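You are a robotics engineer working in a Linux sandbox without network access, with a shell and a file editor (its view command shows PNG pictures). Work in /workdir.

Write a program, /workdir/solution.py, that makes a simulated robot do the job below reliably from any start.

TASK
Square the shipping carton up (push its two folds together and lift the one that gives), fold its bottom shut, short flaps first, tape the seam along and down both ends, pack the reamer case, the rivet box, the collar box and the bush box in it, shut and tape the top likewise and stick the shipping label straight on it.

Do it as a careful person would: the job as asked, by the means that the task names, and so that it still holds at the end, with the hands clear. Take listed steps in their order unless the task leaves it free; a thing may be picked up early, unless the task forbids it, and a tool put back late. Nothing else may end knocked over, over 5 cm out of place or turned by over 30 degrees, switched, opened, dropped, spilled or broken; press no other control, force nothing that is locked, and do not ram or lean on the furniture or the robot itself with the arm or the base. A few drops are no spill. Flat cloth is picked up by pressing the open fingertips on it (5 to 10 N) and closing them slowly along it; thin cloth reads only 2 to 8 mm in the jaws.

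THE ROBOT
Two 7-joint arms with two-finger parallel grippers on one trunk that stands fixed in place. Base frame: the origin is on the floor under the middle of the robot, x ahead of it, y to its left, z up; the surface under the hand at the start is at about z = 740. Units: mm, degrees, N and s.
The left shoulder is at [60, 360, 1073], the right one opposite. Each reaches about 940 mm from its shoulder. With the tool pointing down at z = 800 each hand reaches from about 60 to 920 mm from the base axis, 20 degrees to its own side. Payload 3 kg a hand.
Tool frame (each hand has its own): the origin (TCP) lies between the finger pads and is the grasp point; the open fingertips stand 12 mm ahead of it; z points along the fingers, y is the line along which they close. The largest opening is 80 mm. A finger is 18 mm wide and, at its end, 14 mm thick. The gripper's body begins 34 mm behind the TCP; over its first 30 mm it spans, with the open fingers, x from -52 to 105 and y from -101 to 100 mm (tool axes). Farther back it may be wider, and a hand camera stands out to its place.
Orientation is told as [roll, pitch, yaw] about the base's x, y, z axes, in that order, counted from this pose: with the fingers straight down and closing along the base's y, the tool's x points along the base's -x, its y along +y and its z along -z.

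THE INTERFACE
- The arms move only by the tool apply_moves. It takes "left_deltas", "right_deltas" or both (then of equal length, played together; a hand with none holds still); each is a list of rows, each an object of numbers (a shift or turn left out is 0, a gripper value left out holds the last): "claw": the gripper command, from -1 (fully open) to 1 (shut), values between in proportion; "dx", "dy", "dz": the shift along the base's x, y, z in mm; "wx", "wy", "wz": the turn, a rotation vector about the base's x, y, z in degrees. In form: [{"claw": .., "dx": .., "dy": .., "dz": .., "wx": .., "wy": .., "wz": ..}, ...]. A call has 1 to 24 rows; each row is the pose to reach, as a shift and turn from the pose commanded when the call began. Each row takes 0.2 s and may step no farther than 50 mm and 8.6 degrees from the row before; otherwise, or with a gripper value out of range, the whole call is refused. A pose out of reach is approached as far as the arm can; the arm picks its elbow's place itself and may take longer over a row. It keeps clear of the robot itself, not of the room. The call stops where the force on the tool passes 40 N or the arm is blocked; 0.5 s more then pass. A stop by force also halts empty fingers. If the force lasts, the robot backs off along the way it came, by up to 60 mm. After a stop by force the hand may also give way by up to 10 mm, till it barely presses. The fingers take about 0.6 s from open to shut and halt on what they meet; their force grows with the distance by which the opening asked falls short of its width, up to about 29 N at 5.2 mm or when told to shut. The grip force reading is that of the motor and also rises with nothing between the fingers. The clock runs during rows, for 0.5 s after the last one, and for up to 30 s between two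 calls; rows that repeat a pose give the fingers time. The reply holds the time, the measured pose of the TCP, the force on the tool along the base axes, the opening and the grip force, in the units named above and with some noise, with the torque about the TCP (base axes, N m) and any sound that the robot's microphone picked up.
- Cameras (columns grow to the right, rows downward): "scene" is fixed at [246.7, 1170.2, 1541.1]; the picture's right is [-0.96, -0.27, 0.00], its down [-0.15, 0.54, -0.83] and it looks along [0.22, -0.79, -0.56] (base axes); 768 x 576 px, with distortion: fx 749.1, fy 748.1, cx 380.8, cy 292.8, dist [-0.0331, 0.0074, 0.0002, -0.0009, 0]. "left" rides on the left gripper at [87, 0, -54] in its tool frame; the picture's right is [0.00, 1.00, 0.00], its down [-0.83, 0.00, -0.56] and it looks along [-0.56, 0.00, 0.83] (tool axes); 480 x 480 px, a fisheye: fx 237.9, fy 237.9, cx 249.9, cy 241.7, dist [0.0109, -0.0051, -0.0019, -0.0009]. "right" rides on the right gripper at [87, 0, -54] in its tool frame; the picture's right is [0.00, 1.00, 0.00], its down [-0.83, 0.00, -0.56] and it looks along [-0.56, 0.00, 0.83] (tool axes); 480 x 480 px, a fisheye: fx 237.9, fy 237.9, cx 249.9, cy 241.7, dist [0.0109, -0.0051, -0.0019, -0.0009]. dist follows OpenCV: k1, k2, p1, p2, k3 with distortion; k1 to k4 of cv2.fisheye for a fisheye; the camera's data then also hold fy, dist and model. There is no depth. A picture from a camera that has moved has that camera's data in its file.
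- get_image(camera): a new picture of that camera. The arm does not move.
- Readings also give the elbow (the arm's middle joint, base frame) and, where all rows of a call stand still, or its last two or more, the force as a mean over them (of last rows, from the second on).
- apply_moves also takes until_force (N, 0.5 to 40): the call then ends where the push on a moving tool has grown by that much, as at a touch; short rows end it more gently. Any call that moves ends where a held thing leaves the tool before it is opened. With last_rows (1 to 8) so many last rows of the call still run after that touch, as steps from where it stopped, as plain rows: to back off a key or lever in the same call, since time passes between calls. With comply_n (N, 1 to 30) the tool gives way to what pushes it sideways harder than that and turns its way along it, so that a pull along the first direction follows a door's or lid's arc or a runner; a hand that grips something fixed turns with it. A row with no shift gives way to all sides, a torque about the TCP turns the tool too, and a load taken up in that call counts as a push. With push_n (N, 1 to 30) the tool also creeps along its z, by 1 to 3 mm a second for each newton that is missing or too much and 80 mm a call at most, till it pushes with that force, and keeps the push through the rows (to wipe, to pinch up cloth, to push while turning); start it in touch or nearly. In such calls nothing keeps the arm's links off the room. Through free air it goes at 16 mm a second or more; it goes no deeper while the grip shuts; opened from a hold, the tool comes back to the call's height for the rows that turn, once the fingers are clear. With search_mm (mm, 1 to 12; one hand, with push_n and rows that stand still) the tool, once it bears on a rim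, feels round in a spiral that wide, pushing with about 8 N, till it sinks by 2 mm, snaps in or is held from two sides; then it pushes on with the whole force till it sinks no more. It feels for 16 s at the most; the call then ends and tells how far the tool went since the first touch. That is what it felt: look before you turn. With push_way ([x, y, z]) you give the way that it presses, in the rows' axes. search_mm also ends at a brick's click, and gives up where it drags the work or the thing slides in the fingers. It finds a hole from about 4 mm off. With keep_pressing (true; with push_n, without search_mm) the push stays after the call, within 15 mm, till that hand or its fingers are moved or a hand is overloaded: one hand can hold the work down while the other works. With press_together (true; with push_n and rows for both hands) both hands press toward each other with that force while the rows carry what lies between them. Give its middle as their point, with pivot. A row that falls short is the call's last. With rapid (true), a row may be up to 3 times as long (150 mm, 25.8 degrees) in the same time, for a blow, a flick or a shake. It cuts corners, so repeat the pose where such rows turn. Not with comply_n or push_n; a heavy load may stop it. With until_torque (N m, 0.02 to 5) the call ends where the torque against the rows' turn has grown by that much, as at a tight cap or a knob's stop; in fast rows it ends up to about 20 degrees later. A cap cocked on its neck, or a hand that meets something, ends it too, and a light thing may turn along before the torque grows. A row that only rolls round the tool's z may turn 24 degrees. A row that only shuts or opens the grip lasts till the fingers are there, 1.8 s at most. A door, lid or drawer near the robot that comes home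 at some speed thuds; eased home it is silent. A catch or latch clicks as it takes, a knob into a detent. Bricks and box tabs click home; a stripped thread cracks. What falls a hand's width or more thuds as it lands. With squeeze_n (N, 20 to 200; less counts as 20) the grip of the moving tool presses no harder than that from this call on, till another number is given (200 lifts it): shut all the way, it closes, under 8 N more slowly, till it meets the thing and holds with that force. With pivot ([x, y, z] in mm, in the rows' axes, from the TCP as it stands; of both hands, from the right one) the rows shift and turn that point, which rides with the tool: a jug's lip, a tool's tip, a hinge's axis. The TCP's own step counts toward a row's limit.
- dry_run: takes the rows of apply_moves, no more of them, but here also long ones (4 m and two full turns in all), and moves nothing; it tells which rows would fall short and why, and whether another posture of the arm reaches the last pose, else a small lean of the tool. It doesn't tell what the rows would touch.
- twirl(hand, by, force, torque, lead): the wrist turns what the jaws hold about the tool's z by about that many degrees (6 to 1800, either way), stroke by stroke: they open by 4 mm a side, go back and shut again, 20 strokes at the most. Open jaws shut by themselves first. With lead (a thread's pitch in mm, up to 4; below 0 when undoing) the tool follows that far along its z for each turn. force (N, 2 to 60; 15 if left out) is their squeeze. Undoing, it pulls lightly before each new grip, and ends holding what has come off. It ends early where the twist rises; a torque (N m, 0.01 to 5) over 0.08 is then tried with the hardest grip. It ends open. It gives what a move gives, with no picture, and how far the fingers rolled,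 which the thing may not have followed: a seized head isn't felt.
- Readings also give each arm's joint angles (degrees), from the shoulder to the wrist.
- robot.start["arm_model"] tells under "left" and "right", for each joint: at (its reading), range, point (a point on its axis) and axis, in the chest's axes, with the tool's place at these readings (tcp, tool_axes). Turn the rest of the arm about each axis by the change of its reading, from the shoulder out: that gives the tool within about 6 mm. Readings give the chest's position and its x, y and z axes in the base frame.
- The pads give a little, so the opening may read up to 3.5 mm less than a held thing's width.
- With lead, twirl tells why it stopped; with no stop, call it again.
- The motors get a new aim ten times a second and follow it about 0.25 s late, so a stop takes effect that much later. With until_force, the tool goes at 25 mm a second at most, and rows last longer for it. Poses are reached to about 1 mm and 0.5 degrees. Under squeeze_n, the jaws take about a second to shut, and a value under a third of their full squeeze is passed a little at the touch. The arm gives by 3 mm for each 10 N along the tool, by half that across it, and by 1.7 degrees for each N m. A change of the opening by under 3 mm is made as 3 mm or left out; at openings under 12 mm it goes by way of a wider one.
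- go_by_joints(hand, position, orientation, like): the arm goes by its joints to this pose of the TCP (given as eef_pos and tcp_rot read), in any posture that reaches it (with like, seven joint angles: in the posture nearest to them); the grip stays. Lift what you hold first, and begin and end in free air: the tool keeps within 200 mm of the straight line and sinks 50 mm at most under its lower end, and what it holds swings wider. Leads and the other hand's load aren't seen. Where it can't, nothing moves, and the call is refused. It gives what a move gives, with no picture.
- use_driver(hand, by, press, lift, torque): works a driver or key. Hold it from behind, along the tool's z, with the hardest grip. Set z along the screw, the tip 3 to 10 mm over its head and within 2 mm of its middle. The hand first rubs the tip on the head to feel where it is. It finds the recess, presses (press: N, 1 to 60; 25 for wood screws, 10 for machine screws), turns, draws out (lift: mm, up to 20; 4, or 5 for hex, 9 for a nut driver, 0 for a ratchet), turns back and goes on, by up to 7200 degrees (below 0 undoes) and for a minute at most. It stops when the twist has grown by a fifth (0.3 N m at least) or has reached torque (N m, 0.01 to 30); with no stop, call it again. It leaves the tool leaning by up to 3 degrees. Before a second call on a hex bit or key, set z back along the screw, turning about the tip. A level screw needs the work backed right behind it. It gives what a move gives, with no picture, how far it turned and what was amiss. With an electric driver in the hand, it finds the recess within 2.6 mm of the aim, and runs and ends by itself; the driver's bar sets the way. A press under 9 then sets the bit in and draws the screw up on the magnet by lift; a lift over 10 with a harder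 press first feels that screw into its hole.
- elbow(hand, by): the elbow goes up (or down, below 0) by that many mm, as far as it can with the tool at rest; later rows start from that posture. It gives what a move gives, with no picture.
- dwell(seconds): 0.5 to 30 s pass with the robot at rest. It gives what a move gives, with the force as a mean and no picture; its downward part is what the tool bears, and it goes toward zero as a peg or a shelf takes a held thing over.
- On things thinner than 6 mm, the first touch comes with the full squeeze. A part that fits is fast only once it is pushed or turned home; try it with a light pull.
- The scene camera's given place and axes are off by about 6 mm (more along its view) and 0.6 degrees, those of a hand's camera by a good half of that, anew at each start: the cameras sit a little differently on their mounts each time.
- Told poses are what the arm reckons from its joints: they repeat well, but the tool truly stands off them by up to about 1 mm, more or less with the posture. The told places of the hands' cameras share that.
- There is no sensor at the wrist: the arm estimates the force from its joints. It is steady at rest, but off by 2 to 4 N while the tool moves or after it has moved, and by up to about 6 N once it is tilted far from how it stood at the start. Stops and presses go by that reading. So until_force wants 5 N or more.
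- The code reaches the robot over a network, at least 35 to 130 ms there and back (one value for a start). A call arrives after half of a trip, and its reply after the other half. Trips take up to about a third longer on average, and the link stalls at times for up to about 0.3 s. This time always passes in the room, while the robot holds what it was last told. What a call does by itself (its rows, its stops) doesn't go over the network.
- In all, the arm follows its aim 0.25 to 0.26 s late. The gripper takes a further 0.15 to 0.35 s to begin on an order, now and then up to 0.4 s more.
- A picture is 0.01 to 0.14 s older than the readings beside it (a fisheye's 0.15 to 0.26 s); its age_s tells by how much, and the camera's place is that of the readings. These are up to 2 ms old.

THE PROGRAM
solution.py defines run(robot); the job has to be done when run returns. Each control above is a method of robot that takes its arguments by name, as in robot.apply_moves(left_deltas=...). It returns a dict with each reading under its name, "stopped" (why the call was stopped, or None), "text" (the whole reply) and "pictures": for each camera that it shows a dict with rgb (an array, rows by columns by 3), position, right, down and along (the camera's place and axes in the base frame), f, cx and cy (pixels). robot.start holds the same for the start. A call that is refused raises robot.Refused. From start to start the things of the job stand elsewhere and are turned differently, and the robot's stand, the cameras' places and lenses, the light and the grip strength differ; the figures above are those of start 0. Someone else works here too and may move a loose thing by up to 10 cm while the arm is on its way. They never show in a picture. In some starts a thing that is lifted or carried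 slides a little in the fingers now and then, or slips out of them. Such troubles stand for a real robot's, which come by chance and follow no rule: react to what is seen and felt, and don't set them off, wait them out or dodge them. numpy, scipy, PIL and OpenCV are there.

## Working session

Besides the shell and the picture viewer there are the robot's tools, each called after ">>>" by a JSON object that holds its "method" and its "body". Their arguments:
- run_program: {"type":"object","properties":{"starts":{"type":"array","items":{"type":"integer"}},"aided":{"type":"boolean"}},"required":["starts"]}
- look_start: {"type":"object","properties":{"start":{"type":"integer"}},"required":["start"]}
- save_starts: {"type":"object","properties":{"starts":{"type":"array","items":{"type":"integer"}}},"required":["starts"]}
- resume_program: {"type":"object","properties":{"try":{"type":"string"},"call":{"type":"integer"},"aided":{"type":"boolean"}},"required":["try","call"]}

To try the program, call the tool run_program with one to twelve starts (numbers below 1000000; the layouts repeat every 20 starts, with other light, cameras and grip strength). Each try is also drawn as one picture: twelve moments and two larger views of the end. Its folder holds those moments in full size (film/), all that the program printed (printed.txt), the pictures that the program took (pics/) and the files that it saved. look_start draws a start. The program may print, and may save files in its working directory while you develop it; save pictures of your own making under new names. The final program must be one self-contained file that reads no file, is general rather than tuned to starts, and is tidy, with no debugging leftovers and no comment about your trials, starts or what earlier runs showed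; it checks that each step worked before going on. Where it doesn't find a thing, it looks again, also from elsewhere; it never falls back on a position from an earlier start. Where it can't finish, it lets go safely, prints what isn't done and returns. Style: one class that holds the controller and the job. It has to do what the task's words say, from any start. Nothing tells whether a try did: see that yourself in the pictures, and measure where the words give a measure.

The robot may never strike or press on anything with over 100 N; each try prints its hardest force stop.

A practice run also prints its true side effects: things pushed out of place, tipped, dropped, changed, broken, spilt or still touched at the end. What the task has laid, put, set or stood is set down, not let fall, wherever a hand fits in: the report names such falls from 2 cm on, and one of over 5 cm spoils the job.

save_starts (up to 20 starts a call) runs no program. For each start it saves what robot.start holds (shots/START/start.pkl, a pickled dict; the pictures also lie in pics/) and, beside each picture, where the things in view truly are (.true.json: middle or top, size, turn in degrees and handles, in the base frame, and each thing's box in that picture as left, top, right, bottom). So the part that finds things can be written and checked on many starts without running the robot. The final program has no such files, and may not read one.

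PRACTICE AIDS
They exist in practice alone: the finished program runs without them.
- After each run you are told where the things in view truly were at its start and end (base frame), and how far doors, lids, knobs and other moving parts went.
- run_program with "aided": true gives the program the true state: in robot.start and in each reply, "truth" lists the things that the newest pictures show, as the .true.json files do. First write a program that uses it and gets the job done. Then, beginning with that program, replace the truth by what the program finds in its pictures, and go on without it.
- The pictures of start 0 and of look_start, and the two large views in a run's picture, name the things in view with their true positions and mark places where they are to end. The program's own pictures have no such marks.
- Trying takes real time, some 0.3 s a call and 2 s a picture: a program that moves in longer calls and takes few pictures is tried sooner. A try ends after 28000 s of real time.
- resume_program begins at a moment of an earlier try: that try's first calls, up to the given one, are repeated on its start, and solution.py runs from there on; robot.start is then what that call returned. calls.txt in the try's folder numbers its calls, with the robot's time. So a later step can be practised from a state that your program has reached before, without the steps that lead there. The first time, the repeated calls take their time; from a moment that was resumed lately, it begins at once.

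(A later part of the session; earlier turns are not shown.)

View /tmp/a.png

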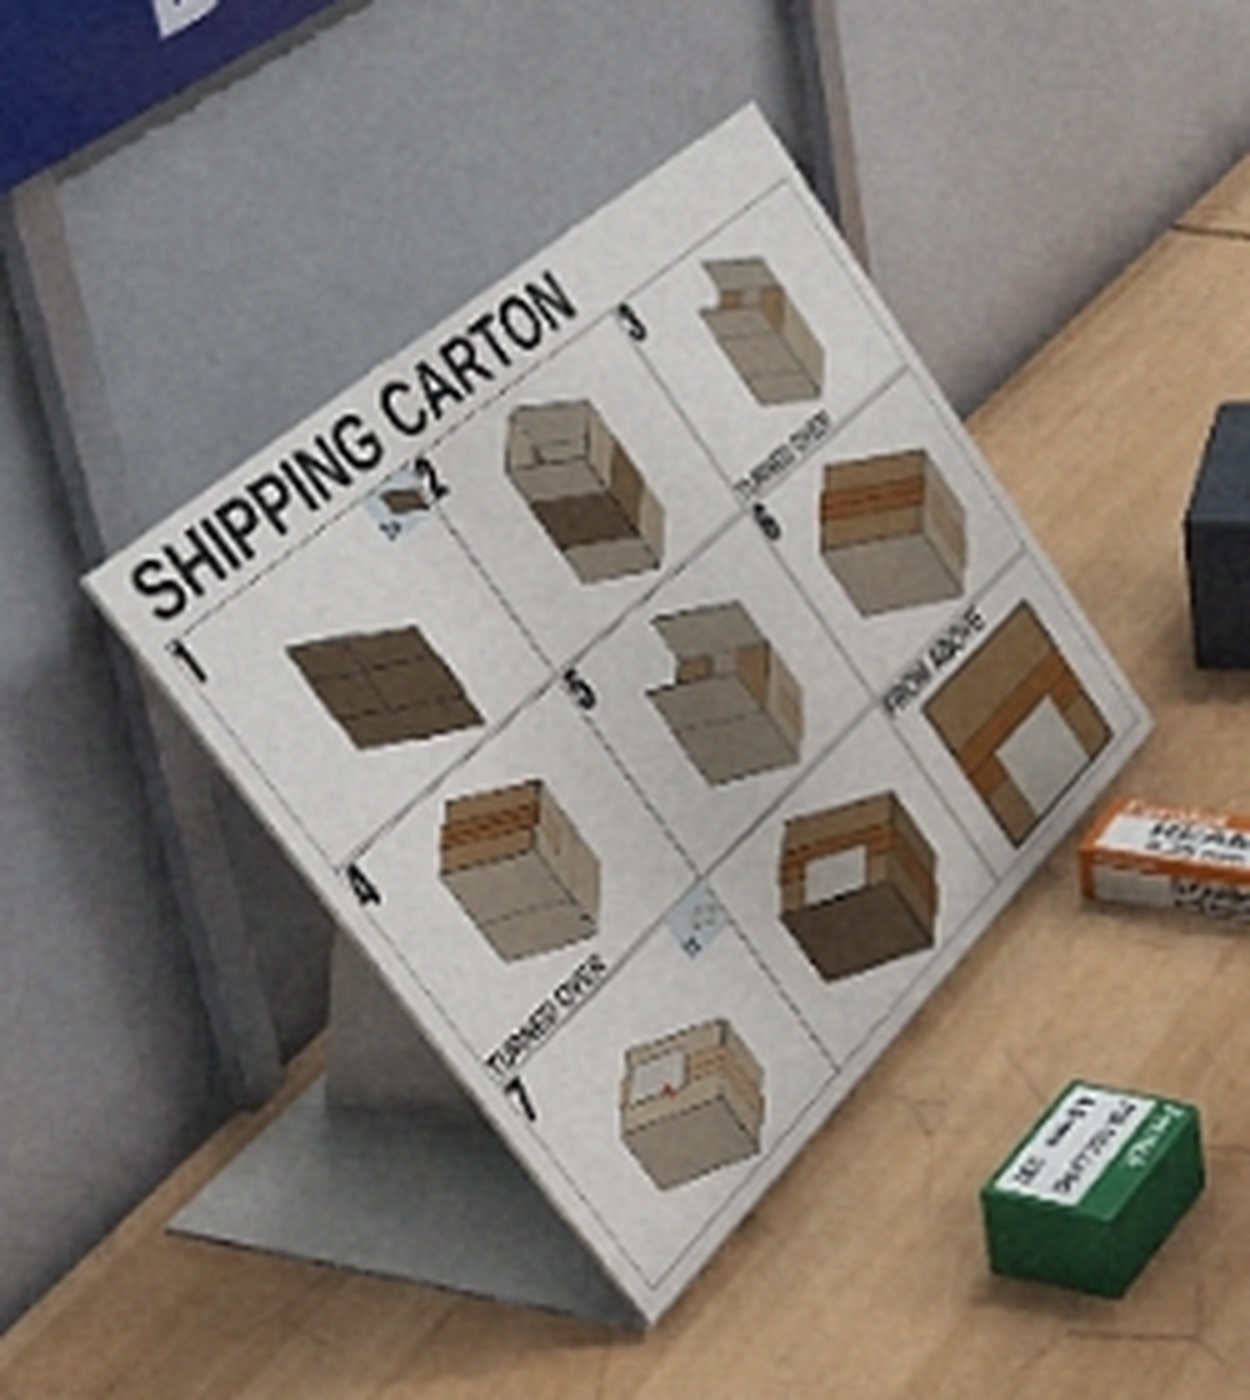

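View /tmp/b.png

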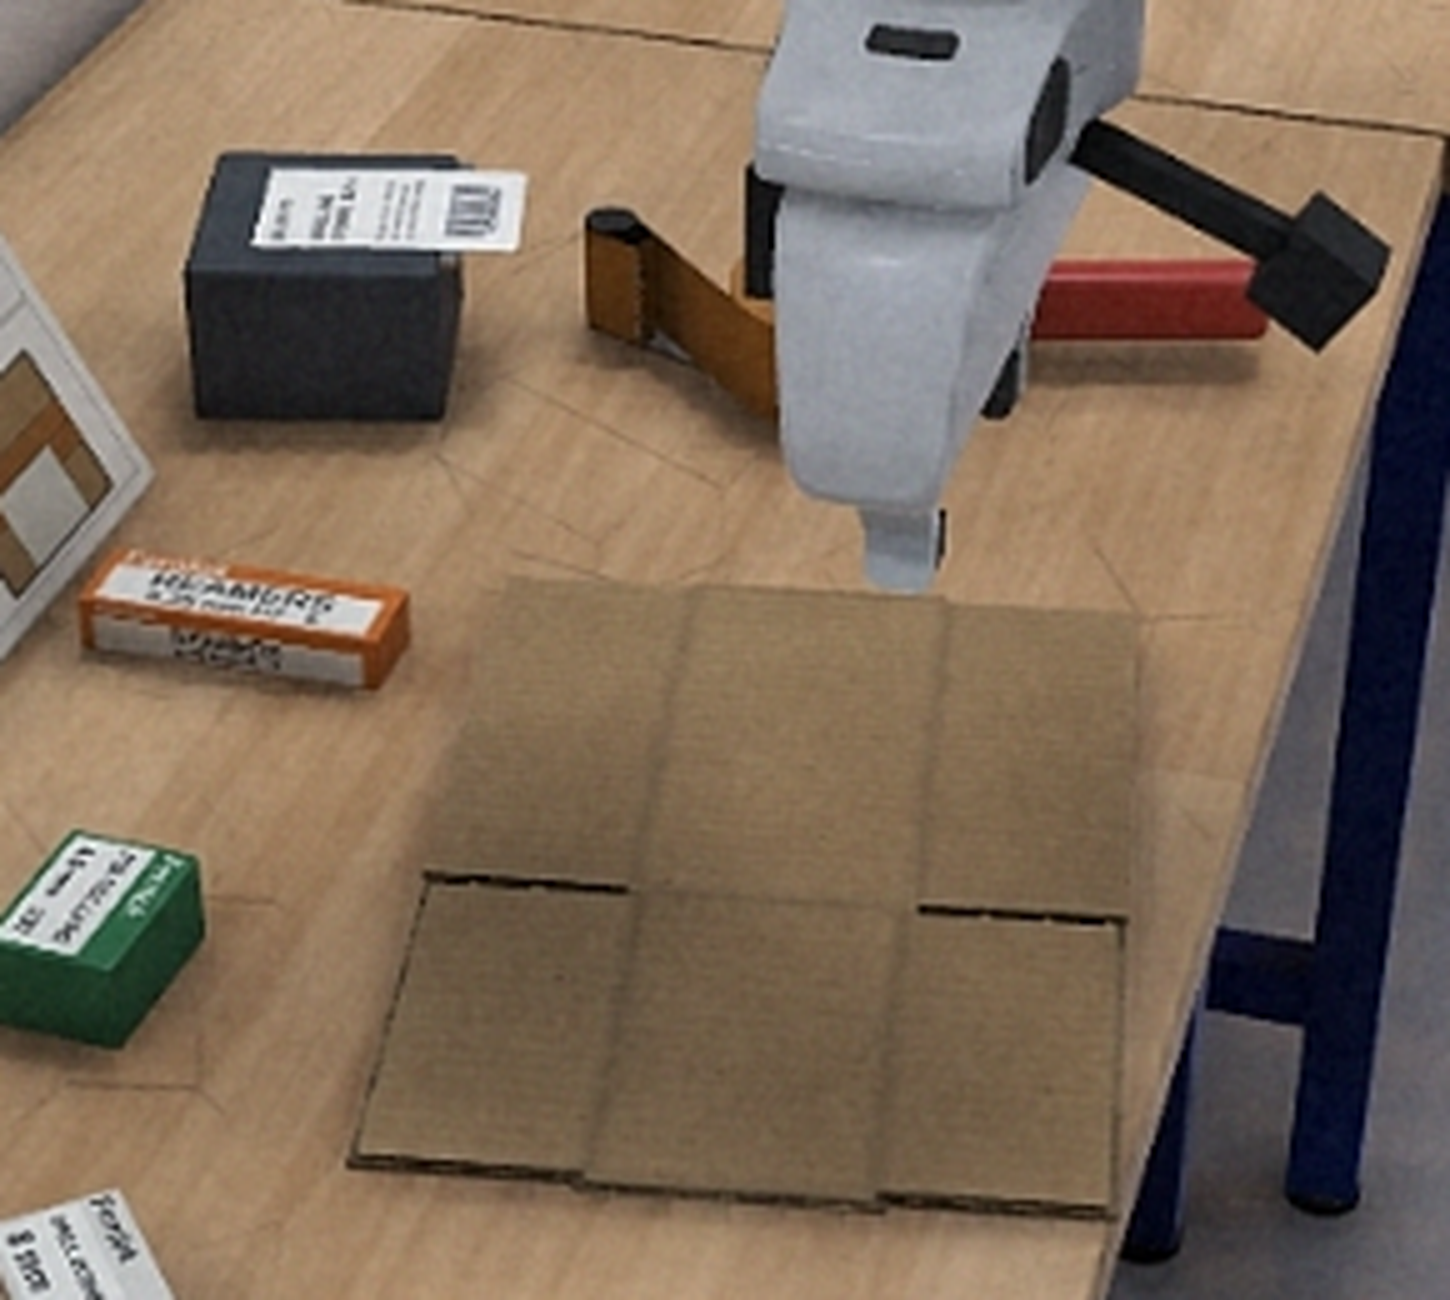

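View /tmp/c.png

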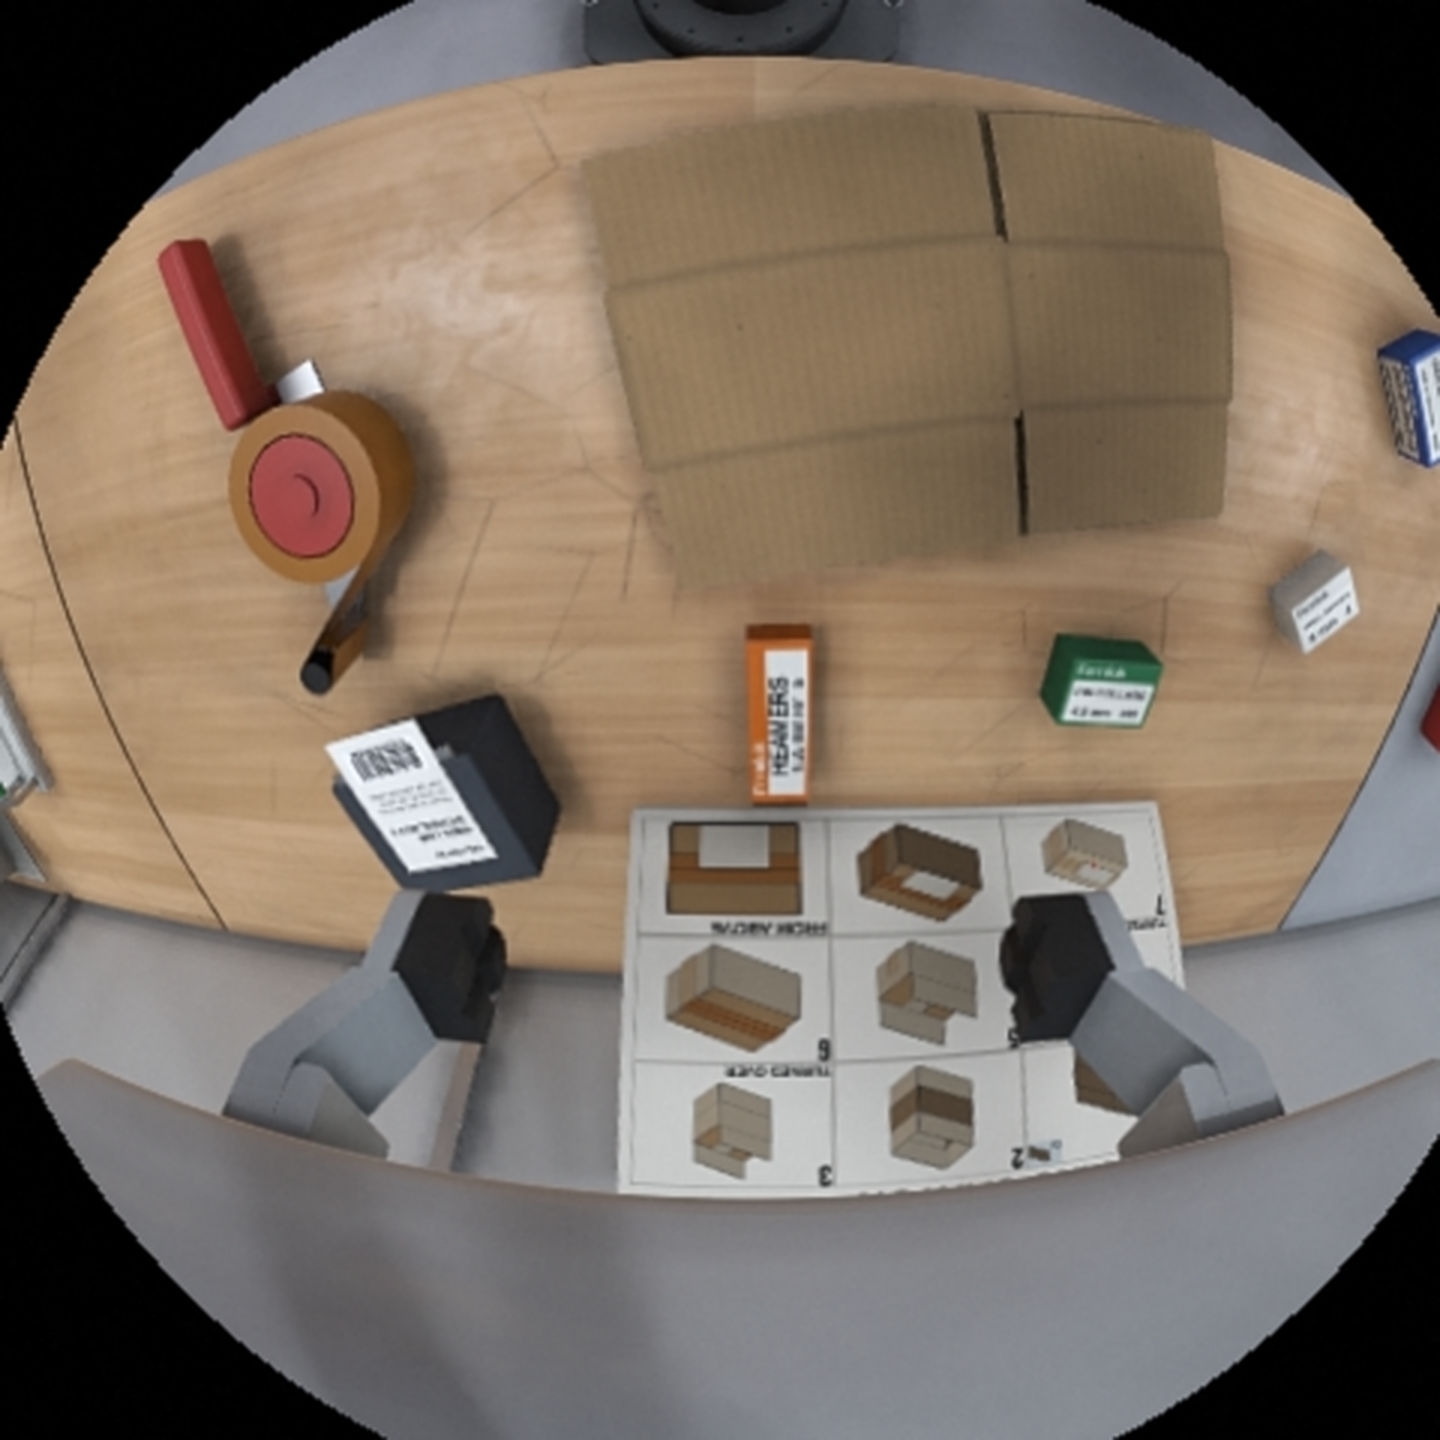

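```bash
cd /workdir; python3 -c "
import json,pickle
for s in range(20):
    T={}
    for c in ['scene','left','right']:
        for t in json.load(open(f'shots/{s}/pics/000_{c}.true.json'))['things']: T[t['name']]=t
    d=pickle.load(open(f'shots/{s}/start.pkl','rb'))
    print('---',s,'L',d['left_eef_pos'],'R',d['right_eef_pos'],'scene',d['pictures']['scene']['position'])
    for n in ['shipping carton','shipping carton inside','reamer case','rivet box','collar box','bush box','shipping label']+[k for k in T if 'gun' in k]:
        t=T.get(n)
        if t: print('   ',n,t.get('centre',t.get('top')),t['size'],t['yaw'],t.get('handles',''))
    print('   ',[k[16:] for k in T if 'wall' in k or 'flap' in k])
"
python3 -c "
from PIL import Image
for k in range(2):
    W=Image.new('RGB',(4*512,3*384))
    for i in range(10):
        W.paste(Image.open(f'/workdir/shots/{k*10+i}/pics/000_scene.png').resize((512,384)),((i%4)*512,(i//4)*384))
    W.save(f'/tmp/m{k}.png')
"
```

```text
--- 0 L [412.8, 342.1, 1056.9] R [587.9, 13.5, 1083.9] scene [ 246.7 1170.2 1541.1]
    shipping carton [502.0, 198.0, 742.0] [210.0, 101.0, 4.0] -80.0 
    shipping carton inside [459.0, 190.0, 818.0] [198.0, 138.0] -80.0 
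    reamer case [762.0, 32.0, 752.0] [125.0, 40.0, 24.0] -178.0 
    rivet box [483.0, 490.0, 758.0] [85.0, 55.0, 36.0] 35.0 
    collar box [728.0, 250.0, 758.0] [70.0, 50.0, 36.0] 88.0 
    bush box [656.0, 422.0, 757.0] [60.0, 45.0, 34.0] 131.0 
    shipping label [786.0, -208.0, 815.0] [76.0, 114.0, 0.0] -75.0 
    red tape gun [553.0, -261.0, 769.0] [307.0, 125.0, 58.0] 18.0 [[470.0, -306.0, 769.0]]
    ['left bottom flap', 'back top flap', 'left wall', 'back wall', 'front bottom flap', 'back bottom flap', 'left top flap', 'front top flap']
--- 1 L [402.6, 326.2, 1006.4] R [408.9, -40.2, 1068.4] scene [ 120.9 -562.  1404.3]
    shipping carton [405.0, 57.0, 742.0] [210.0, 101.0, 4.0] -107.0 
    shipping carton inside [362.0, 70.0, 818.0] [198.0, 138.0] -107.0 
    reamer case [430.0, 303.0, 752.0] [125.0, 40.0, 24.0] 146.0 
    rivet box [280.0, 281.0, 758.0] [85.0, 55.0, 36.0] -52.0 
    collar box [592.0, 346.0, 758.0] [70.0, 50.0, 36.0] 5.0 
    bush box [379.0, 450.0, 757.0] [60.0, 45.0, 34.0] -23.0 
    shipping label [756.0, -206.0, 815.0] [76.0, 114.0, 0.0] -83.0 
    ['back wall', 'back top flap', 'right wall', 'right top flap', 'left wall', 'front top flap', 'left bottom flap', 'back bottom flap', 'left top flap']
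--- 2 L [471.3, 261.3, 1010.2] R [567.8, -195.8, 1064.5] scene [ 147.  -117.4 1756.3]
    shipping carton [438.0, -53.0, 742.0] [210.0, 101.0, 4.0] -66.0 
    shipping carton inside [397.0, -71.0, 818.0] [198.0, 138.0] -66.0 
    reamer case [593.0, 319.0, 752.0] [125.0, 40.0, 24.0] -127.0 
    rivet box [438.0, 159.0, 758.0] [85.0, 55.0, 36.0] 101.0 
    collar box [526.0, 186.0, 758.0] [70.0, 50.0, 36.0] -107.0 
    bush box [456.0, 360.0, 757.0] [60.0, 45.0, 34.0] -80.0 
    shipping label [730.0, -368.0, 815.0] [76.0, 114.0, 0.0] -97.0 
    red tape gun [511.0, -447.0, 769.0] [307.0, 125.0, 58.0] 14.0 [[425.0, -487.0, 769.0]]
    ['back top flap', 'back wall', 'back bottom flap', 'left top flap', 'front top flap', 'left wall', 'front bottom flap']
--- 3 L [484.3, 378.3, 1018.3] R [510.9, -115.0, 995.2] scene [ 114.4  166.  1728.2]
    shipping carton [402.0, 20.0, 742.0] [210.0, 101.0, 4.0] -90.0 
    shipping carton inside [357.0, 20.0, 818.0] [198.0, 138.0] -90.0 
    reamer case [592.0, 120.0, 752.0] [125.0, 40.0, 24.0] 67.0 
    rivet box [389.0, 286.0, 758.0] [85.0, 55.0, 36.0] -100.0 
    collar box [243.0, 345.0, 758.0] [70.0, 50.0, 36.0] -82.0 
    bush box [592.0, 274.0, 757.0] [60.0, 45.0, 34.0] 96.0 
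    shipping label [627.0, -335.0, 815.0] [76.0, 114.0, 0.0] -90.0 
    ['back top flap', 'back wall', 'front top flap', 'left top flap', 'back bottom flap', 'left wall', 'front bottom flap']
--- 4 L [523.4, 218.0, 1004.8] R [506.1, -223.0, 1011.5] scene [ 143.1 -116.6 1742.4]
    shipping carton [429.0, -42.0, 742.0] [210.0, 101.0, 4.0] -76.0 
    shipping carton inside [386.0, -53.0, 818.0] [198.0, 138.0] -76.0 
    reamer case [604.0, 289.0, 752.0] [125.0, 40.0, 24.0] -170.0 
    rivet box [383.0, 137.0, 758.0] [85.0, 55.0, 36.0] 111.0 
    collar box [507.0, 164.0, 758.0] [70.0, 50.0, 36.0] -145.0 
    bush box [408.0, 261.0, 757.0] [60.0, 45.0, 34.0] 104.0 
    shipping label [696.0, -331.0, 815.0] [76.0, 114.0, 0.0] -95.0 
    ['back wall', 'back top flap', 'back bottom flap', 'left top flap', 'front top flap', 'left wall', 'front bottom flap', 'left bottom flap']
--- 5 L [551.9, 183.0, 1025.3] R [551.7, -352.8, 1020.1] scene [   4.3 -574.3 1398.6]
    shipping carton [549.0, -183.0, 742.0] [210.0, 101.0, 4.0] -81.0 
    shipping carton inside [505.0, -189.0, 818.0] [198.0, 138.0] -81.0 
    reamer case [434.0, 62.0, 752.0] [125.0, 40.0, 24.0] 56.0 
    rivet box [572.0, -14.0, 758.0] [85.0, 55.0, 36.0] 167.0 
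    collar box [620.0, 143.0, 758.0] [70.0, 50.0, 36.0] 136.0 
    bush box [455.0, 328.0, 757.0] [60.0, 45.0, 34.0] 78.0 
    shipping label [818.0, -415.0, 815.0] [76.0, 114.0, 0.0] -89.0 
    red tape gun [576.0, -500.0, 769.0] [307.0, 125.0, 58.0] -15.0 [[481.0, -492.0, 769.0]]
    ['back wall', 'back bottom flap', 'right bottom flap', 'back top flap', 'front bottom flap', 'left wall', 'left bottom flap', 'front top flap']
--- 6 L [512.0, 206.5, 1022.6] R [493.5, -257.3, 1033.4] scene [ 262.6   34.4 1765. ]
    shipping carton [427.0, -86.0, 742.0] [210.0, 101.0, 4.0] -88.0 
    shipping carton inside [382.0, -88.0, 818.0] [198.0, 138.0] -88.0 
    reamer case [657.0, 74.0, 752.0] [125.0, 40.0, 24.0] 139.0 
    rivet box [408.0, 181.0, 758.0] [85.0, 55.0, 36.0] 128.0 
    collar box [636.0, 186.0, 758.0] [70.0, 50.0, 36.0] 132.0 
    bush box [507.0, 168.0, 757.0] [60.0, 45.0, 34.0] -17.0 
    shipping label [677.0, -385.0, 815.0] [76.0, 114.0, 0.0] -90.0 
    red tape gun [461.0, -475.0, 769.0] [307.0, 125.0, 58.0] 0.0 [[367.0, -492.0, 769.0]]
    ['back top flap', 'back wall', 'back bottom flap', 'front top flap', 'left top flap', 'left wall', 'front bottom flap']
--- 7 L [521.5, 242.5, 996.3] R [554.3, -264.2, 1000.6] scene [  30.1 -941.5 2235.7]
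    shipping carton [502.0, -80.0, 742.0] [210.0, 101.0, 4.0] -90.0 
    shipping carton inside [457.0, -80.0, 818.0] [198.0, 138.0] -90.0 
    reamer case [702.0, -23.0, 752.0] [125.0, 40.0, 24.0] 146.0 
    rivet box [405.0, 109.0, 758.0] [85.0, 55.0, 36.0] -73.0 
    collar box [447.0, 309.0, 758.0] [70.0, 50.0, 36.0] 67.0 
    bush box [603.0, 248.0, 757.0] [60.0, 45.0, 34.0] -77.0 
    shipping label [727.0, -435.0, 815.0] [76.0, 114.0, 0.0] -90.0 
    ['back top flap', 'back wall', 'right top flap', 'right wall', 'back bottom flap', 'right bottom flap', 'front top flap', 'left top flap', 'left wall']
--- 8 L [420.7, 299.9, 1084.6] R [555.2, -101.5, 1058.3] scene [  71.  -706.8 1097.1]
    shipping carton [409.0, -21.0, 742.0] [210.0, 101.0, 4.0] -1.0 
    shipping carton inside [408.0, -66.0, 818.0] [198.0, 138.0] -1.0 
    reamer case [549.0, 213.0, 752.0] [125.0, 40.0, 24.0] 46.0 
    rivet box [367.0, 171.0, 758.0] [85.0, 55.0, 36.0] 75.0 
    collar box [485.0, 438.0, 758.0] [70.0, 50.0, 36.0] -164.0 
    bush box [439.0, 277.0, 757.0] [60.0, 45.0, 34.0] -52.0 
    shipping label [677.0, -275.0, 815.0] [76.0, 114.0, 0.0] -101.0 
    ['back bottom flap', 'right bottom flap', 'back wall', 'back top flap', 'front bottom flap', 'left bottom flap', 'left wall']
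--- 9 L [526.0, 248.3, 1032.2] R [519.9, -216.4, 1033.7] scene [ 293.6 -715.3 1450.2]
    shipping carton [475.0, -37.0, 742.0] [210.0, 101.0, 4.0] -83.0 
    shipping carton inside [431.0, -42.0, 818.0] [198.0, 138.0] -83.0 
    reamer case [626.0, 129.0, 752.0] [125.0, 40.0, 24.0] -179.0 
    rivet box [529.0, 349.0, 758.0] [85.0, 55.0, 36.0] 178.0 
    collar box [534.0, 244.0, 758.0] [70.0, 50.0, 36.0] -62.0 
    bush box [415.0, 234.0, 757.0] [60.0, 45.0, 34.0] 104.0 
    shipping label [795.0, -364.0, 815.0] [76.0, 114.0, 0.0] -70.0 
    red tape gun [502.0, -456.0, 769.0] [307.0, 125.0, 58.0] -20.0 [[408.0, -440.0, 769.0]]
    ['back wall', 'right wall', 'back top flap', 'right top flap', 'back bottom flap', 'right bottom flap', 'front top flap', 'left wall']
--- 10 L [449.2, 343.2, 1056.1] R [526.8, -102.3, 998.1] scene [ 407.2 -595.1 1523. ]
    shipping carton inside [517.0, 10.0, 818.0] [198.0, 138.0] -138.0 
    reamer case [553.0, 458.0, 752.0] [125.0, 40.0, 24.0] -26.0 
    rivet box [421.0, 272.0, 758.0] [85.0, 55.0, 36.0] 112.0 
    collar box [565.0, 241.0, 758.0] [70.0, 50.0, 36.0] 65.0 
    bush box [425.0, 373.0, 757.0] [60.0, 45.0, 34.0] 178.0 
    shipping label [730.0, -305.0, 815.0] [76.0, 114.0, 0.0] -105.0 
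    ['back top flap', 'back wall', 'front top flap', 'left top flap', 'left wall', 'right top flap', 'right wall', 'back bottom flap', 'front bottom flap', 'left bottom flap']
--- 11 L [490.5, 225.6, 1069.0] R [482.3, -218.3, 982.9] scene [ 432.2  708.3 1426.2]
    shipping carton [616.0, -34.0, 742.0] [210.0, 101.0, 4.0] -63.0 
    shipping carton inside [577.0, -54.0, 818.0] [198.0, 138.0] -63.0 
    reamer case [616.0, 282.0, 752.0] [125.0, 40.0, 24.0] -1.0 
    rivet box [434.0, 351.0, 758.0] [85.0, 55.0, 36.0] -25.0 
    collar box [737.0, 242.0, 758.0] [70.0, 50.0, 36.0] 79.0 
    bush box [646.0, 155.0, 757.0] [60.0, 45.0, 34.0] -19.0 
    shipping label [801.0, -379.0, 815.0] [76.0, 114.0, 0.0] -80.0 
    red tape gun [554.0, -508.0, 769.0] [307.0, 125.0, 58.0] -13.0 [[459.0, -504.0, 769.0]]
    ['back bottom flap', 'front bottom flap', 'left bottom flap', 'back wall', 'left wall', 'back top flap', 'front top flap', 'left top flap']
--- 12 L [649.2, 143.4, 1019.9] R [521.9, -274.3, 1039.9] scene [ 384.4 -760.3 1421.8]
    shipping carton [587.0, -151.0, 742.0] [210.0, 101.0, 4.0] -110.0 
    shipping carton inside [545.0, -136.0, 818.0] [198.0, 138.0] -110.0 
    reamer case [460.0, 307.0, 752.0] [125.0, 40.0, 24.0] 17.0 
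    rivet box [497.0, 197.0, 758.0] [85.0, 55.0, 36.0] -6.0 
    collar box [673.0, 75.0, 758.0] [70.0, 50.0, 36.0] 141.0 
    bush box [352.0, -13.0, 757.0] [60.0, 45.0, 34.0] 5.0 
    shipping label [737.0, -414.0, 815.0] [76.0, 114.0, 0.0] -69.0 
    ['back wall', 'back bottom flap', 'right wall', 'right bottom flap', 'back top flap', 'right top flap', 'front bottom flap', 'left wall', 'left bottom flap']
--- 13 L [534.3, 338.5, 1020.8] R [479.7, -74.7, 1051.3] scene [ 212.5 1156.4 1230. ]
    shipping carton [522.0, 33.0, 742.0] [210.0, 101.0, 4.0] -101.0 
    shipping carton inside [478.0, 41.0, 818.0] [198.0, 138.0] -101.0 
    reamer case [537.0, 205.0, 752.0] [125.0, 40.0, 24.0] 18.0 
    rivet box [309.0, 338.0, 758.0] [85.0, 55.0, 36.0] -95.0 
    collar box [494.0, 333.0, 758.0] [70.0, 50.0, 36.0] 39.0 
    bush box [392.0, 192.0, 757.0] [60.0, 45.0, 34.0] 166.0 
    shipping label [685.0, -335.0, 815.0] [76.0, 114.0, 0.0] -115.0 
    ['back wall', 'back bottom flap', 'right bottom flap', 'back top flap', 'left wall', 'front bottom flap', 'left bottom flap', 'front top flap', 'left top flap']
--- 14 L [537.6, 243.7, 1052.2] R [489.1, -182.4, 1068.9] scene [ 134.6  953.  1594.4]
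    shipping carton [377.0, -59.0, 742.0] [210.0, 101.0, 4.0] -89.0 
    shipping carton inside [333.0, -60.0, 818.0] [198.0, 138.0] -89.0 
    reamer case [457.0, 288.0, 752.0] [125.0, 40.0, 24.0] -137.0 
    rivet box [578.0, 226.0, 758.0] [85.0, 55.0, 36.0] -101.0 
    collar box [308.0, 158.0, 758.0] [70.0, 50.0, 36.0] -179.0 
    bush box [329.0, 259.0, 757.0] [60.0, 45.0, 34.0] 126.0 
    shipping label [651.0, -352.0, 815.0] [76.0, 114.0, 0.0] -121.0 
    red tape gun [412.0, -432.0, 769.0] [307.0, 125.0, 58.0] 13.0 [[325.0, -469.0, 769.0]]
    ['back top flap', 'back wall', 'front top flap', 'left top flap', 'left wall', 'back bottom flap']
--- 15 L [451.0, 270.7, 1002.5] R [559.7, -167.4, 1054.1] scene [ 283.3 -662.3 1473.1]
    shipping carton [402.0, 20.0, 742.0] [210.0, 101.0, 4.0] -90.0 
    shipping carton inside [357.0, 20.0, 818.0] [198.0, 138.0] -90.0 
    reamer case [606.0, 31.0, 752.0] [125.0, 40.0, 24.0] -27.0 
    rivet box [355.0, 185.0, 758.0] [85.0, 55.0, 36.0] -12.0 
    collar box [431.0, 399.0, 758.0] [70.0, 50.0, 36.0] -66.0 
    bush box [553.0, 153.0, 757.0] [60.0, 45.0, 34.0] 5.0 
    shipping label [627.0, -335.0, 815.0] [76.0, 114.0, 0.0] -90.0 
    ['back top flap', 'right top flap', 'left top flap', 'left wall', 'back wall', 'right wall', 'left bottom flap']
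--- 16 L [584.5, 358.0, 1019.6] R [631.1, -275.1, 1080.4] scene [ 331.5   11.2 1784.5]
    shipping carton [502.0, -30.0, 742.0] [210.0, 101.0, 4.0] -90.0 
    shipping carton inside [457.0, -30.0, 818.0] [198.0, 138.0] -90.0 
    reamer case [722.0, -3.0, 752.0] [125.0, 40.0, 24.0] -104.0 
    rivet box [564.0, 312.0, 758.0] [85.0, 55.0, 36.0] -18.0 
    collar box [654.0, 226.0, 758.0] [70.0, 50.0, 36.0] -5.0 
    bush box [416.0, 327.0, 757.0] [60.0, 45.0, 34.0] -97.0 
    shipping label [727.0, -385.0, 815.0] [76.0, 114.0, 0.0] -90.0 
    red tape gun [511.0, -475.0, 769.0] [307.0, 125.0, 58.0] 0.0 [[417.0, -492.0, 769.0]]
    ['back top flap', 'back wall', 'back bottom flap', 'front top flap']
--- 17 L [575.0, 178.0, 1005.1] R [574.3, -384.4, 1046.5] scene [  -9.2 -611.  1457.4]
    shipping carton [488.0, -132.0, 742.0] [210.0, 101.0, 4.0] -110.0 
    shipping carton inside [446.0, -117.0, 818.0] [198.0, 138.0] -110.0 
    reamer case [564.0, 84.0, 752.0] [125.0, 40.0, 24.0] -72.0 
    rivet box [341.0, 49.0, 758.0] [85.0, 55.0, 36.0] 167.0 
    collar box [389.0, 264.0, 758.0] [70.0, 50.0, 36.0] -48.0 
    bush box [541.0, 223.0, 757.0] [60.0, 45.0, 34.0] 17.0 
    shipping label [672.0, -452.0, 815.0] [76.0, 114.0, 0.0] -80.0 
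    red tape gun [392.0, -500.0, 769.0] [307.0, 125.0, 58.0] 7.0 [[302.0, -529.0, 769.0]]
    ['back top flap', 'right top flap', 'back wall', 'right wall', 'front top flap', 'left wall']
--- 18 L [486.9, 222.1, 977.8] R [542.3, -269.6, 1000.9] scene [ -38.  -666.9 1362.4]
    shipping carton [414.0, -50.0, 742.0] [210.0, 101.0, 4.0] -104.0 
    shipping carton inside [371.0, -39.0, 818.0] [198.0, 138.0] -104.0 
    reamer case [625.0, -40.0, 752.0] [125.0, 40.0, 24.0] -93.0 
    rivet box [544.0, 151.0, 758.0] [85.0, 55.0, 36.0] -99.0 
    collar box [365.0, 202.0, 758.0] [70.0, 50.0, 36.0] 81.0 
    bush box [469.0, 248.0, 757.0] [60.0, 45.0, 34.0] -94.0 
    shipping label [646.0, -398.0, 815.0] [76.0, 114.0, 0.0] -59.0 
    red tape gun [391.0, -455.0, 769.0] [307.0, 125.0, 58.0] -4.0 [[296.0, -466.0, 769.0]]
    ['back top flap', 'right top flap', 'back wall', 'right wall', 'front top flap', 'left wall', 'left top flap']
--- 19 L [459.2, 254.8, 1077.6] R [611.2, -154.9, 1017.3] scene [ 250.8 1074.7 1576.6]
    shipping carton [424.0, 18.0, 742.0] [210.0, 101.0, 4.0] -74.0 
    shipping carton inside [381.0, 6.0, 818.0] [198.0, 138.0] -74.0 
    reamer case [582.0, 239.0, 752.0] [125.0, 40.0, 24.0] -124.0 
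    rivet box [332.0, 197.0, 758.0] [85.0, 55.0, 36.0] -38.0 
    collar box [526.0, 371.0, 758.0] [70.0, 50.0, 36.0] -50.0 
    bush box [339.0, 395.0, 757.0] [60.0, 45.0, 34.0] 139.0 
    shipping label [698.0, -368.0, 815.0] [76.0, 114.0, 0.0] -98.0 
    red tape gun [442.0, -398.0, 769.0] [307.0, 125.0, 58.0] -5.0 [[347.0, -408.0, 769.0]]
    ['back top flap', 'back wall', 'front top flap', 'back bottom flap', 'left top flap', 'left wall']
```

View /tmp/m0.png

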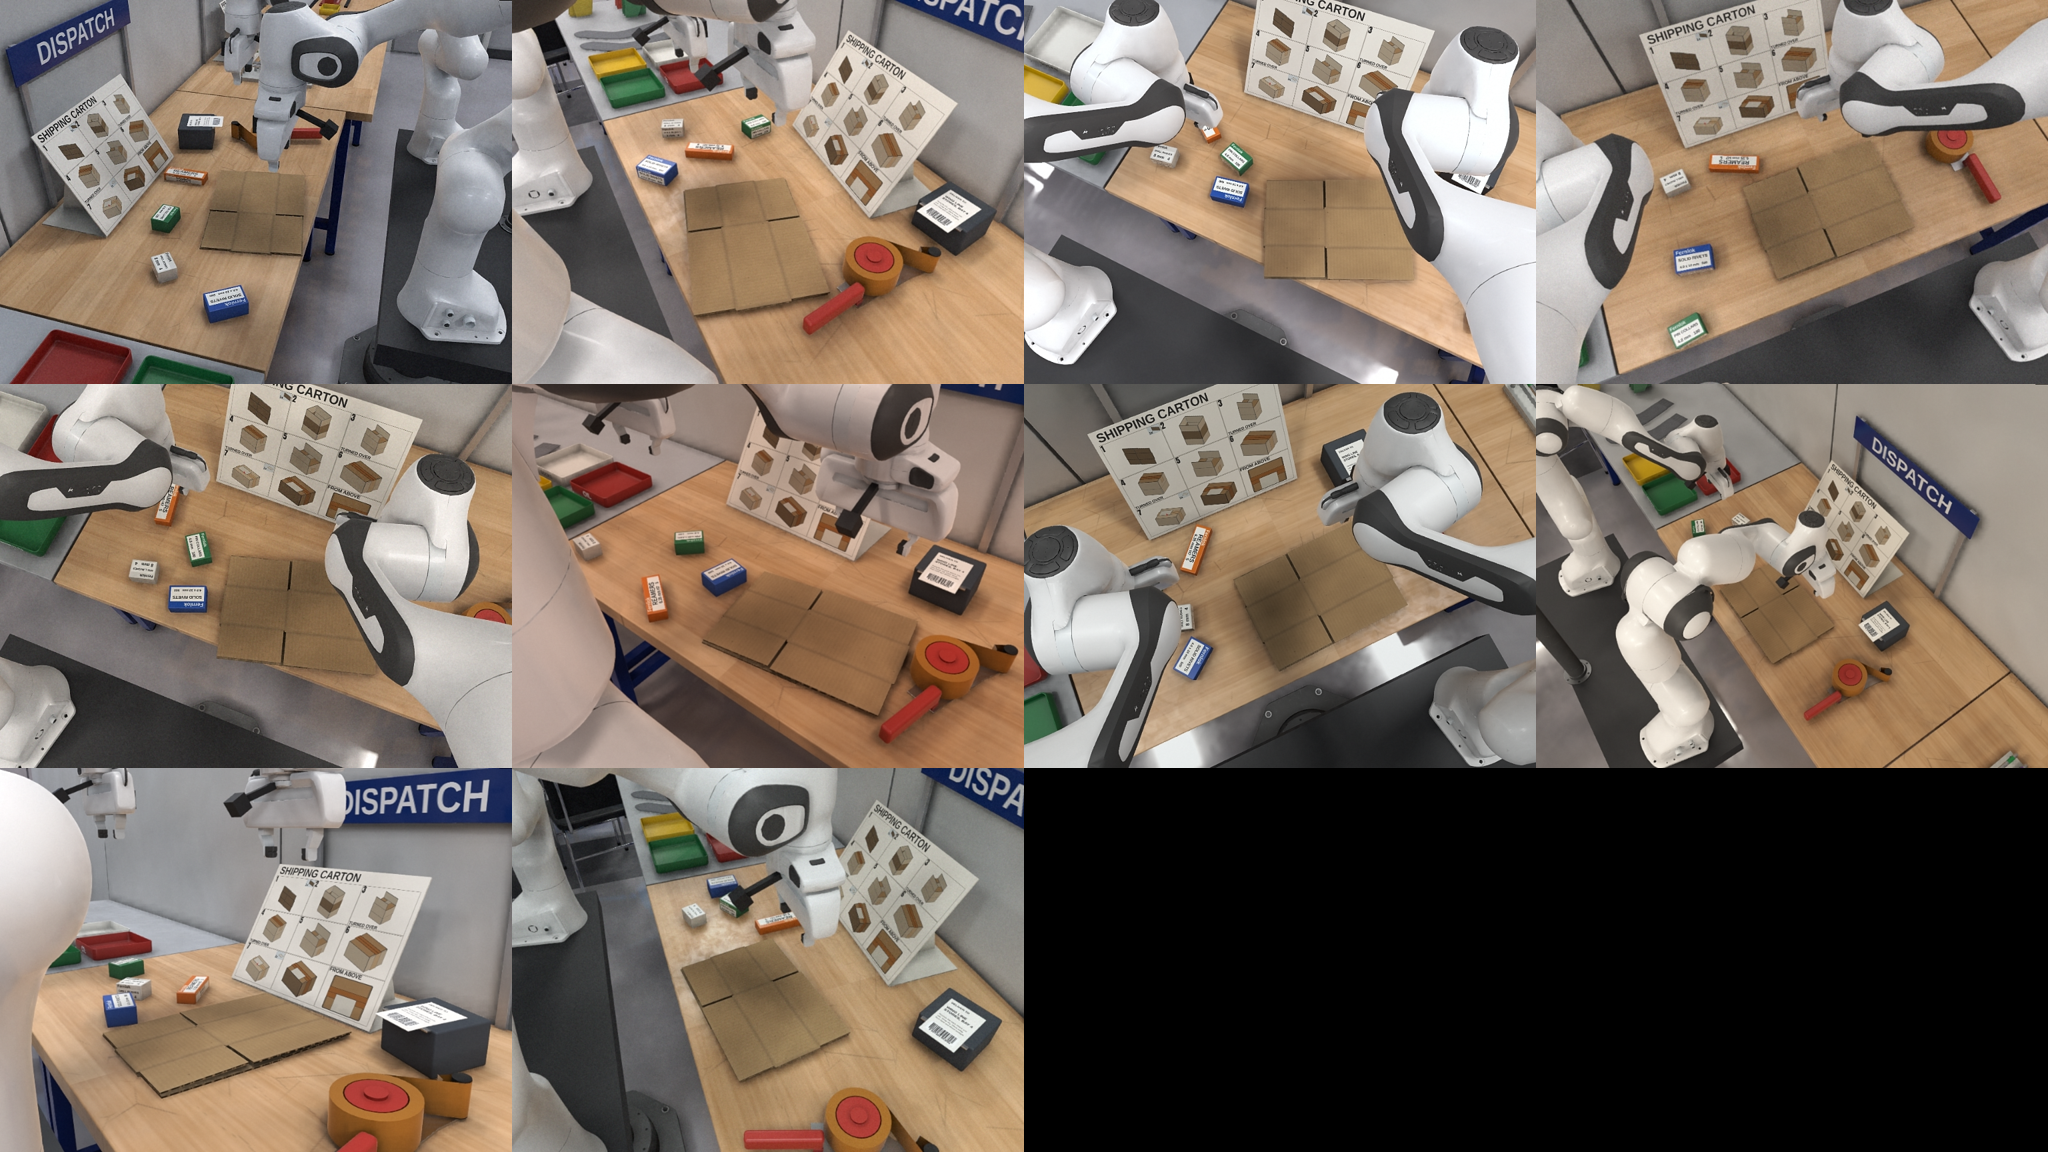

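View /tmp/m1.png

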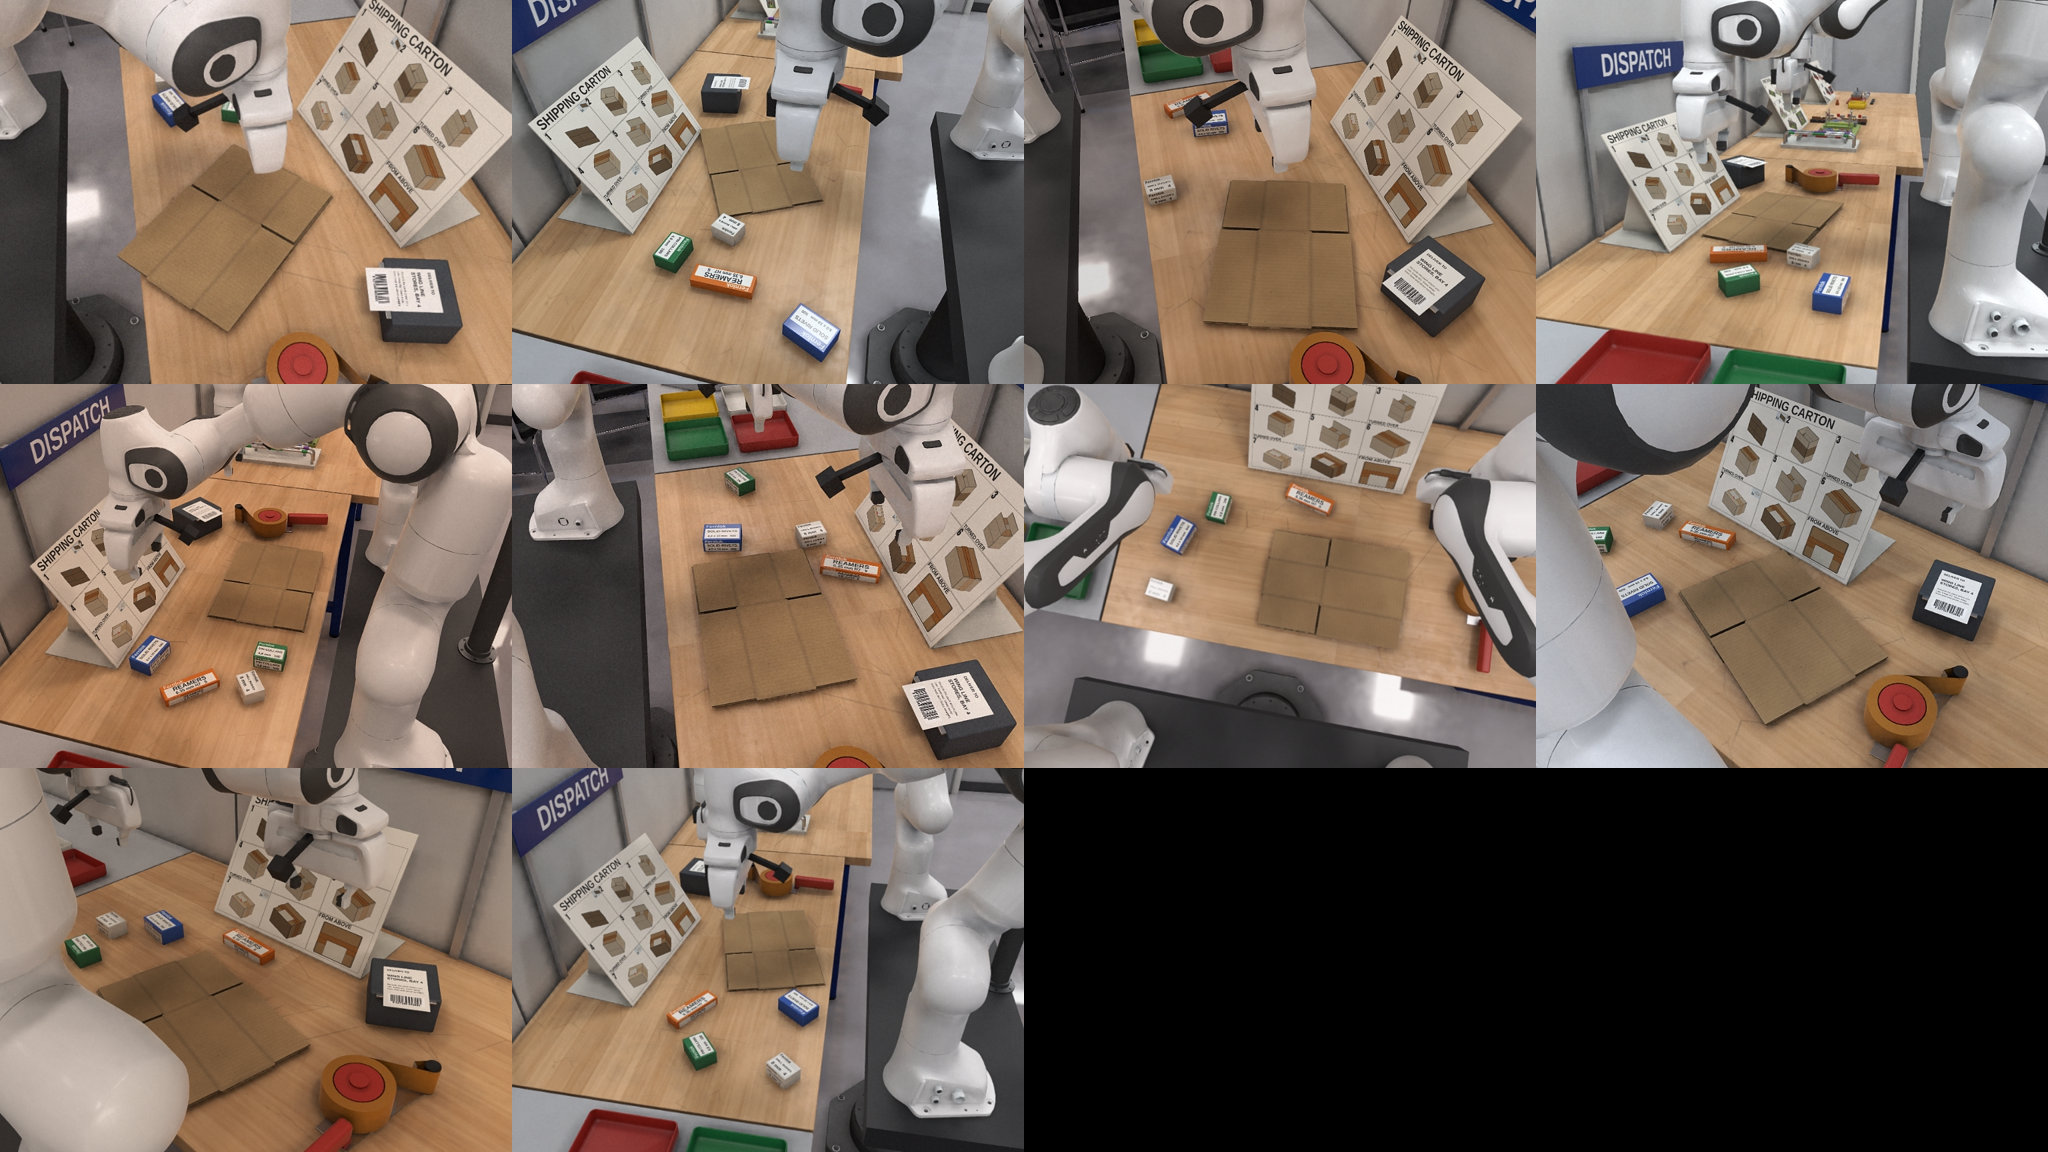

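```bash
mkdir -p /workdir/dev; cd /workdir; cat > solution.py <<'EOF'
import numpy as np, time, os, math
from scipy.spatial.transform import Rotation as Rot
R0=np.diag([-1.,1,-1])
def rpy(r,p,y): return Rot.from_euler('xyz',[r,p,y],degrees=True).as_matrix()@R0
class C:
    def __init__(s,robot):
        s.r=robot; s.last=robot.start
    def pose(s,h):
        return np.array(s.last[h+'_eef_pos']), rpy(*s.last[h+'_tcp_rot'])
    def go(s,h,p,R,claw=None,step=40,**kw):
        while True:
            p0,Ra=s.pose(h)
            d=np.array(p)-p0; w=Rot.from_matrix(R@Ra.T).as_rotvec(degrees=True)
            n=max(1,math.ceil(np.linalg.norm(d)/step),math.ceil(np.linalg.norm(w)/8))
            rows=[]
            for i in range(1,min(n,24)+1):
                a=i/n
                r=dict(zip(['dx','dy','dz','wx','wy','wz'],map(float,list(d*a)+list(w*a))))
                if claw is not None: r['claw']=claw
                rows.append(r)
            t=time.time()
            s.last=s.r.apply_moves(**{h+'_deltas':rows},**kw)
            print('move',len(rows),'rows',round(time.time()-t,2),'s',s.last['stopped'],s.last['time_s'],s.last[h+'_eef_pos'],s.last[h+'_tcp_rot'],list(s.last.get('pictures',{})))
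            if n<=24 or s.last['stopped']: break
    def pic(s,c):
        t=time.time()
        o=s.r.get_image(camera=c)
        print('pic',round(time.time()-t,2),list(o.keys()))
        return o
    def look(s,h,target,dist,R):
        cam=np.array(target)-dist*(R@np.array([-.564,0,.826]))
        s.go(h,cam-R@np.array([87,0,-54]),R)
        s.pic(h)
def run(robot):
    c=C(robot)
    print(os.getcwd(),os.listdir('.'),[a for a in dir(robot) if not a.startswith('_')])
    print(robot.start.get('truth'))
    c.look('right',[511,-475,769],260,rpy(0,34,0))
    print(c.last['text'])
    c.look('right',[620,-475,769],170,rpy(0,20,0))
    c.look('right',[640,-475,769],170,rpy(-40,0,0))
    c.go('right',[600,-475,950],rpy(0,0,0))
    c.look('right',[640,-475,769],170,rpy(40,0,0))
    c.go('right',[600,-475,950],rpy(0,0,0))
    c.look('right',[727,-385,815],180,rpy(0,0,0))
    c.go('right',[600,-375,1050],rpy(0,0,0))
    c.look('left',[860,20,840],240,rpy(0,-10,0))
    c.pic('scene')
    o=robot.dry_run(left_deltas=[dict(dx=400)])
    print(o)
EOF
```

```text
(no output)
```

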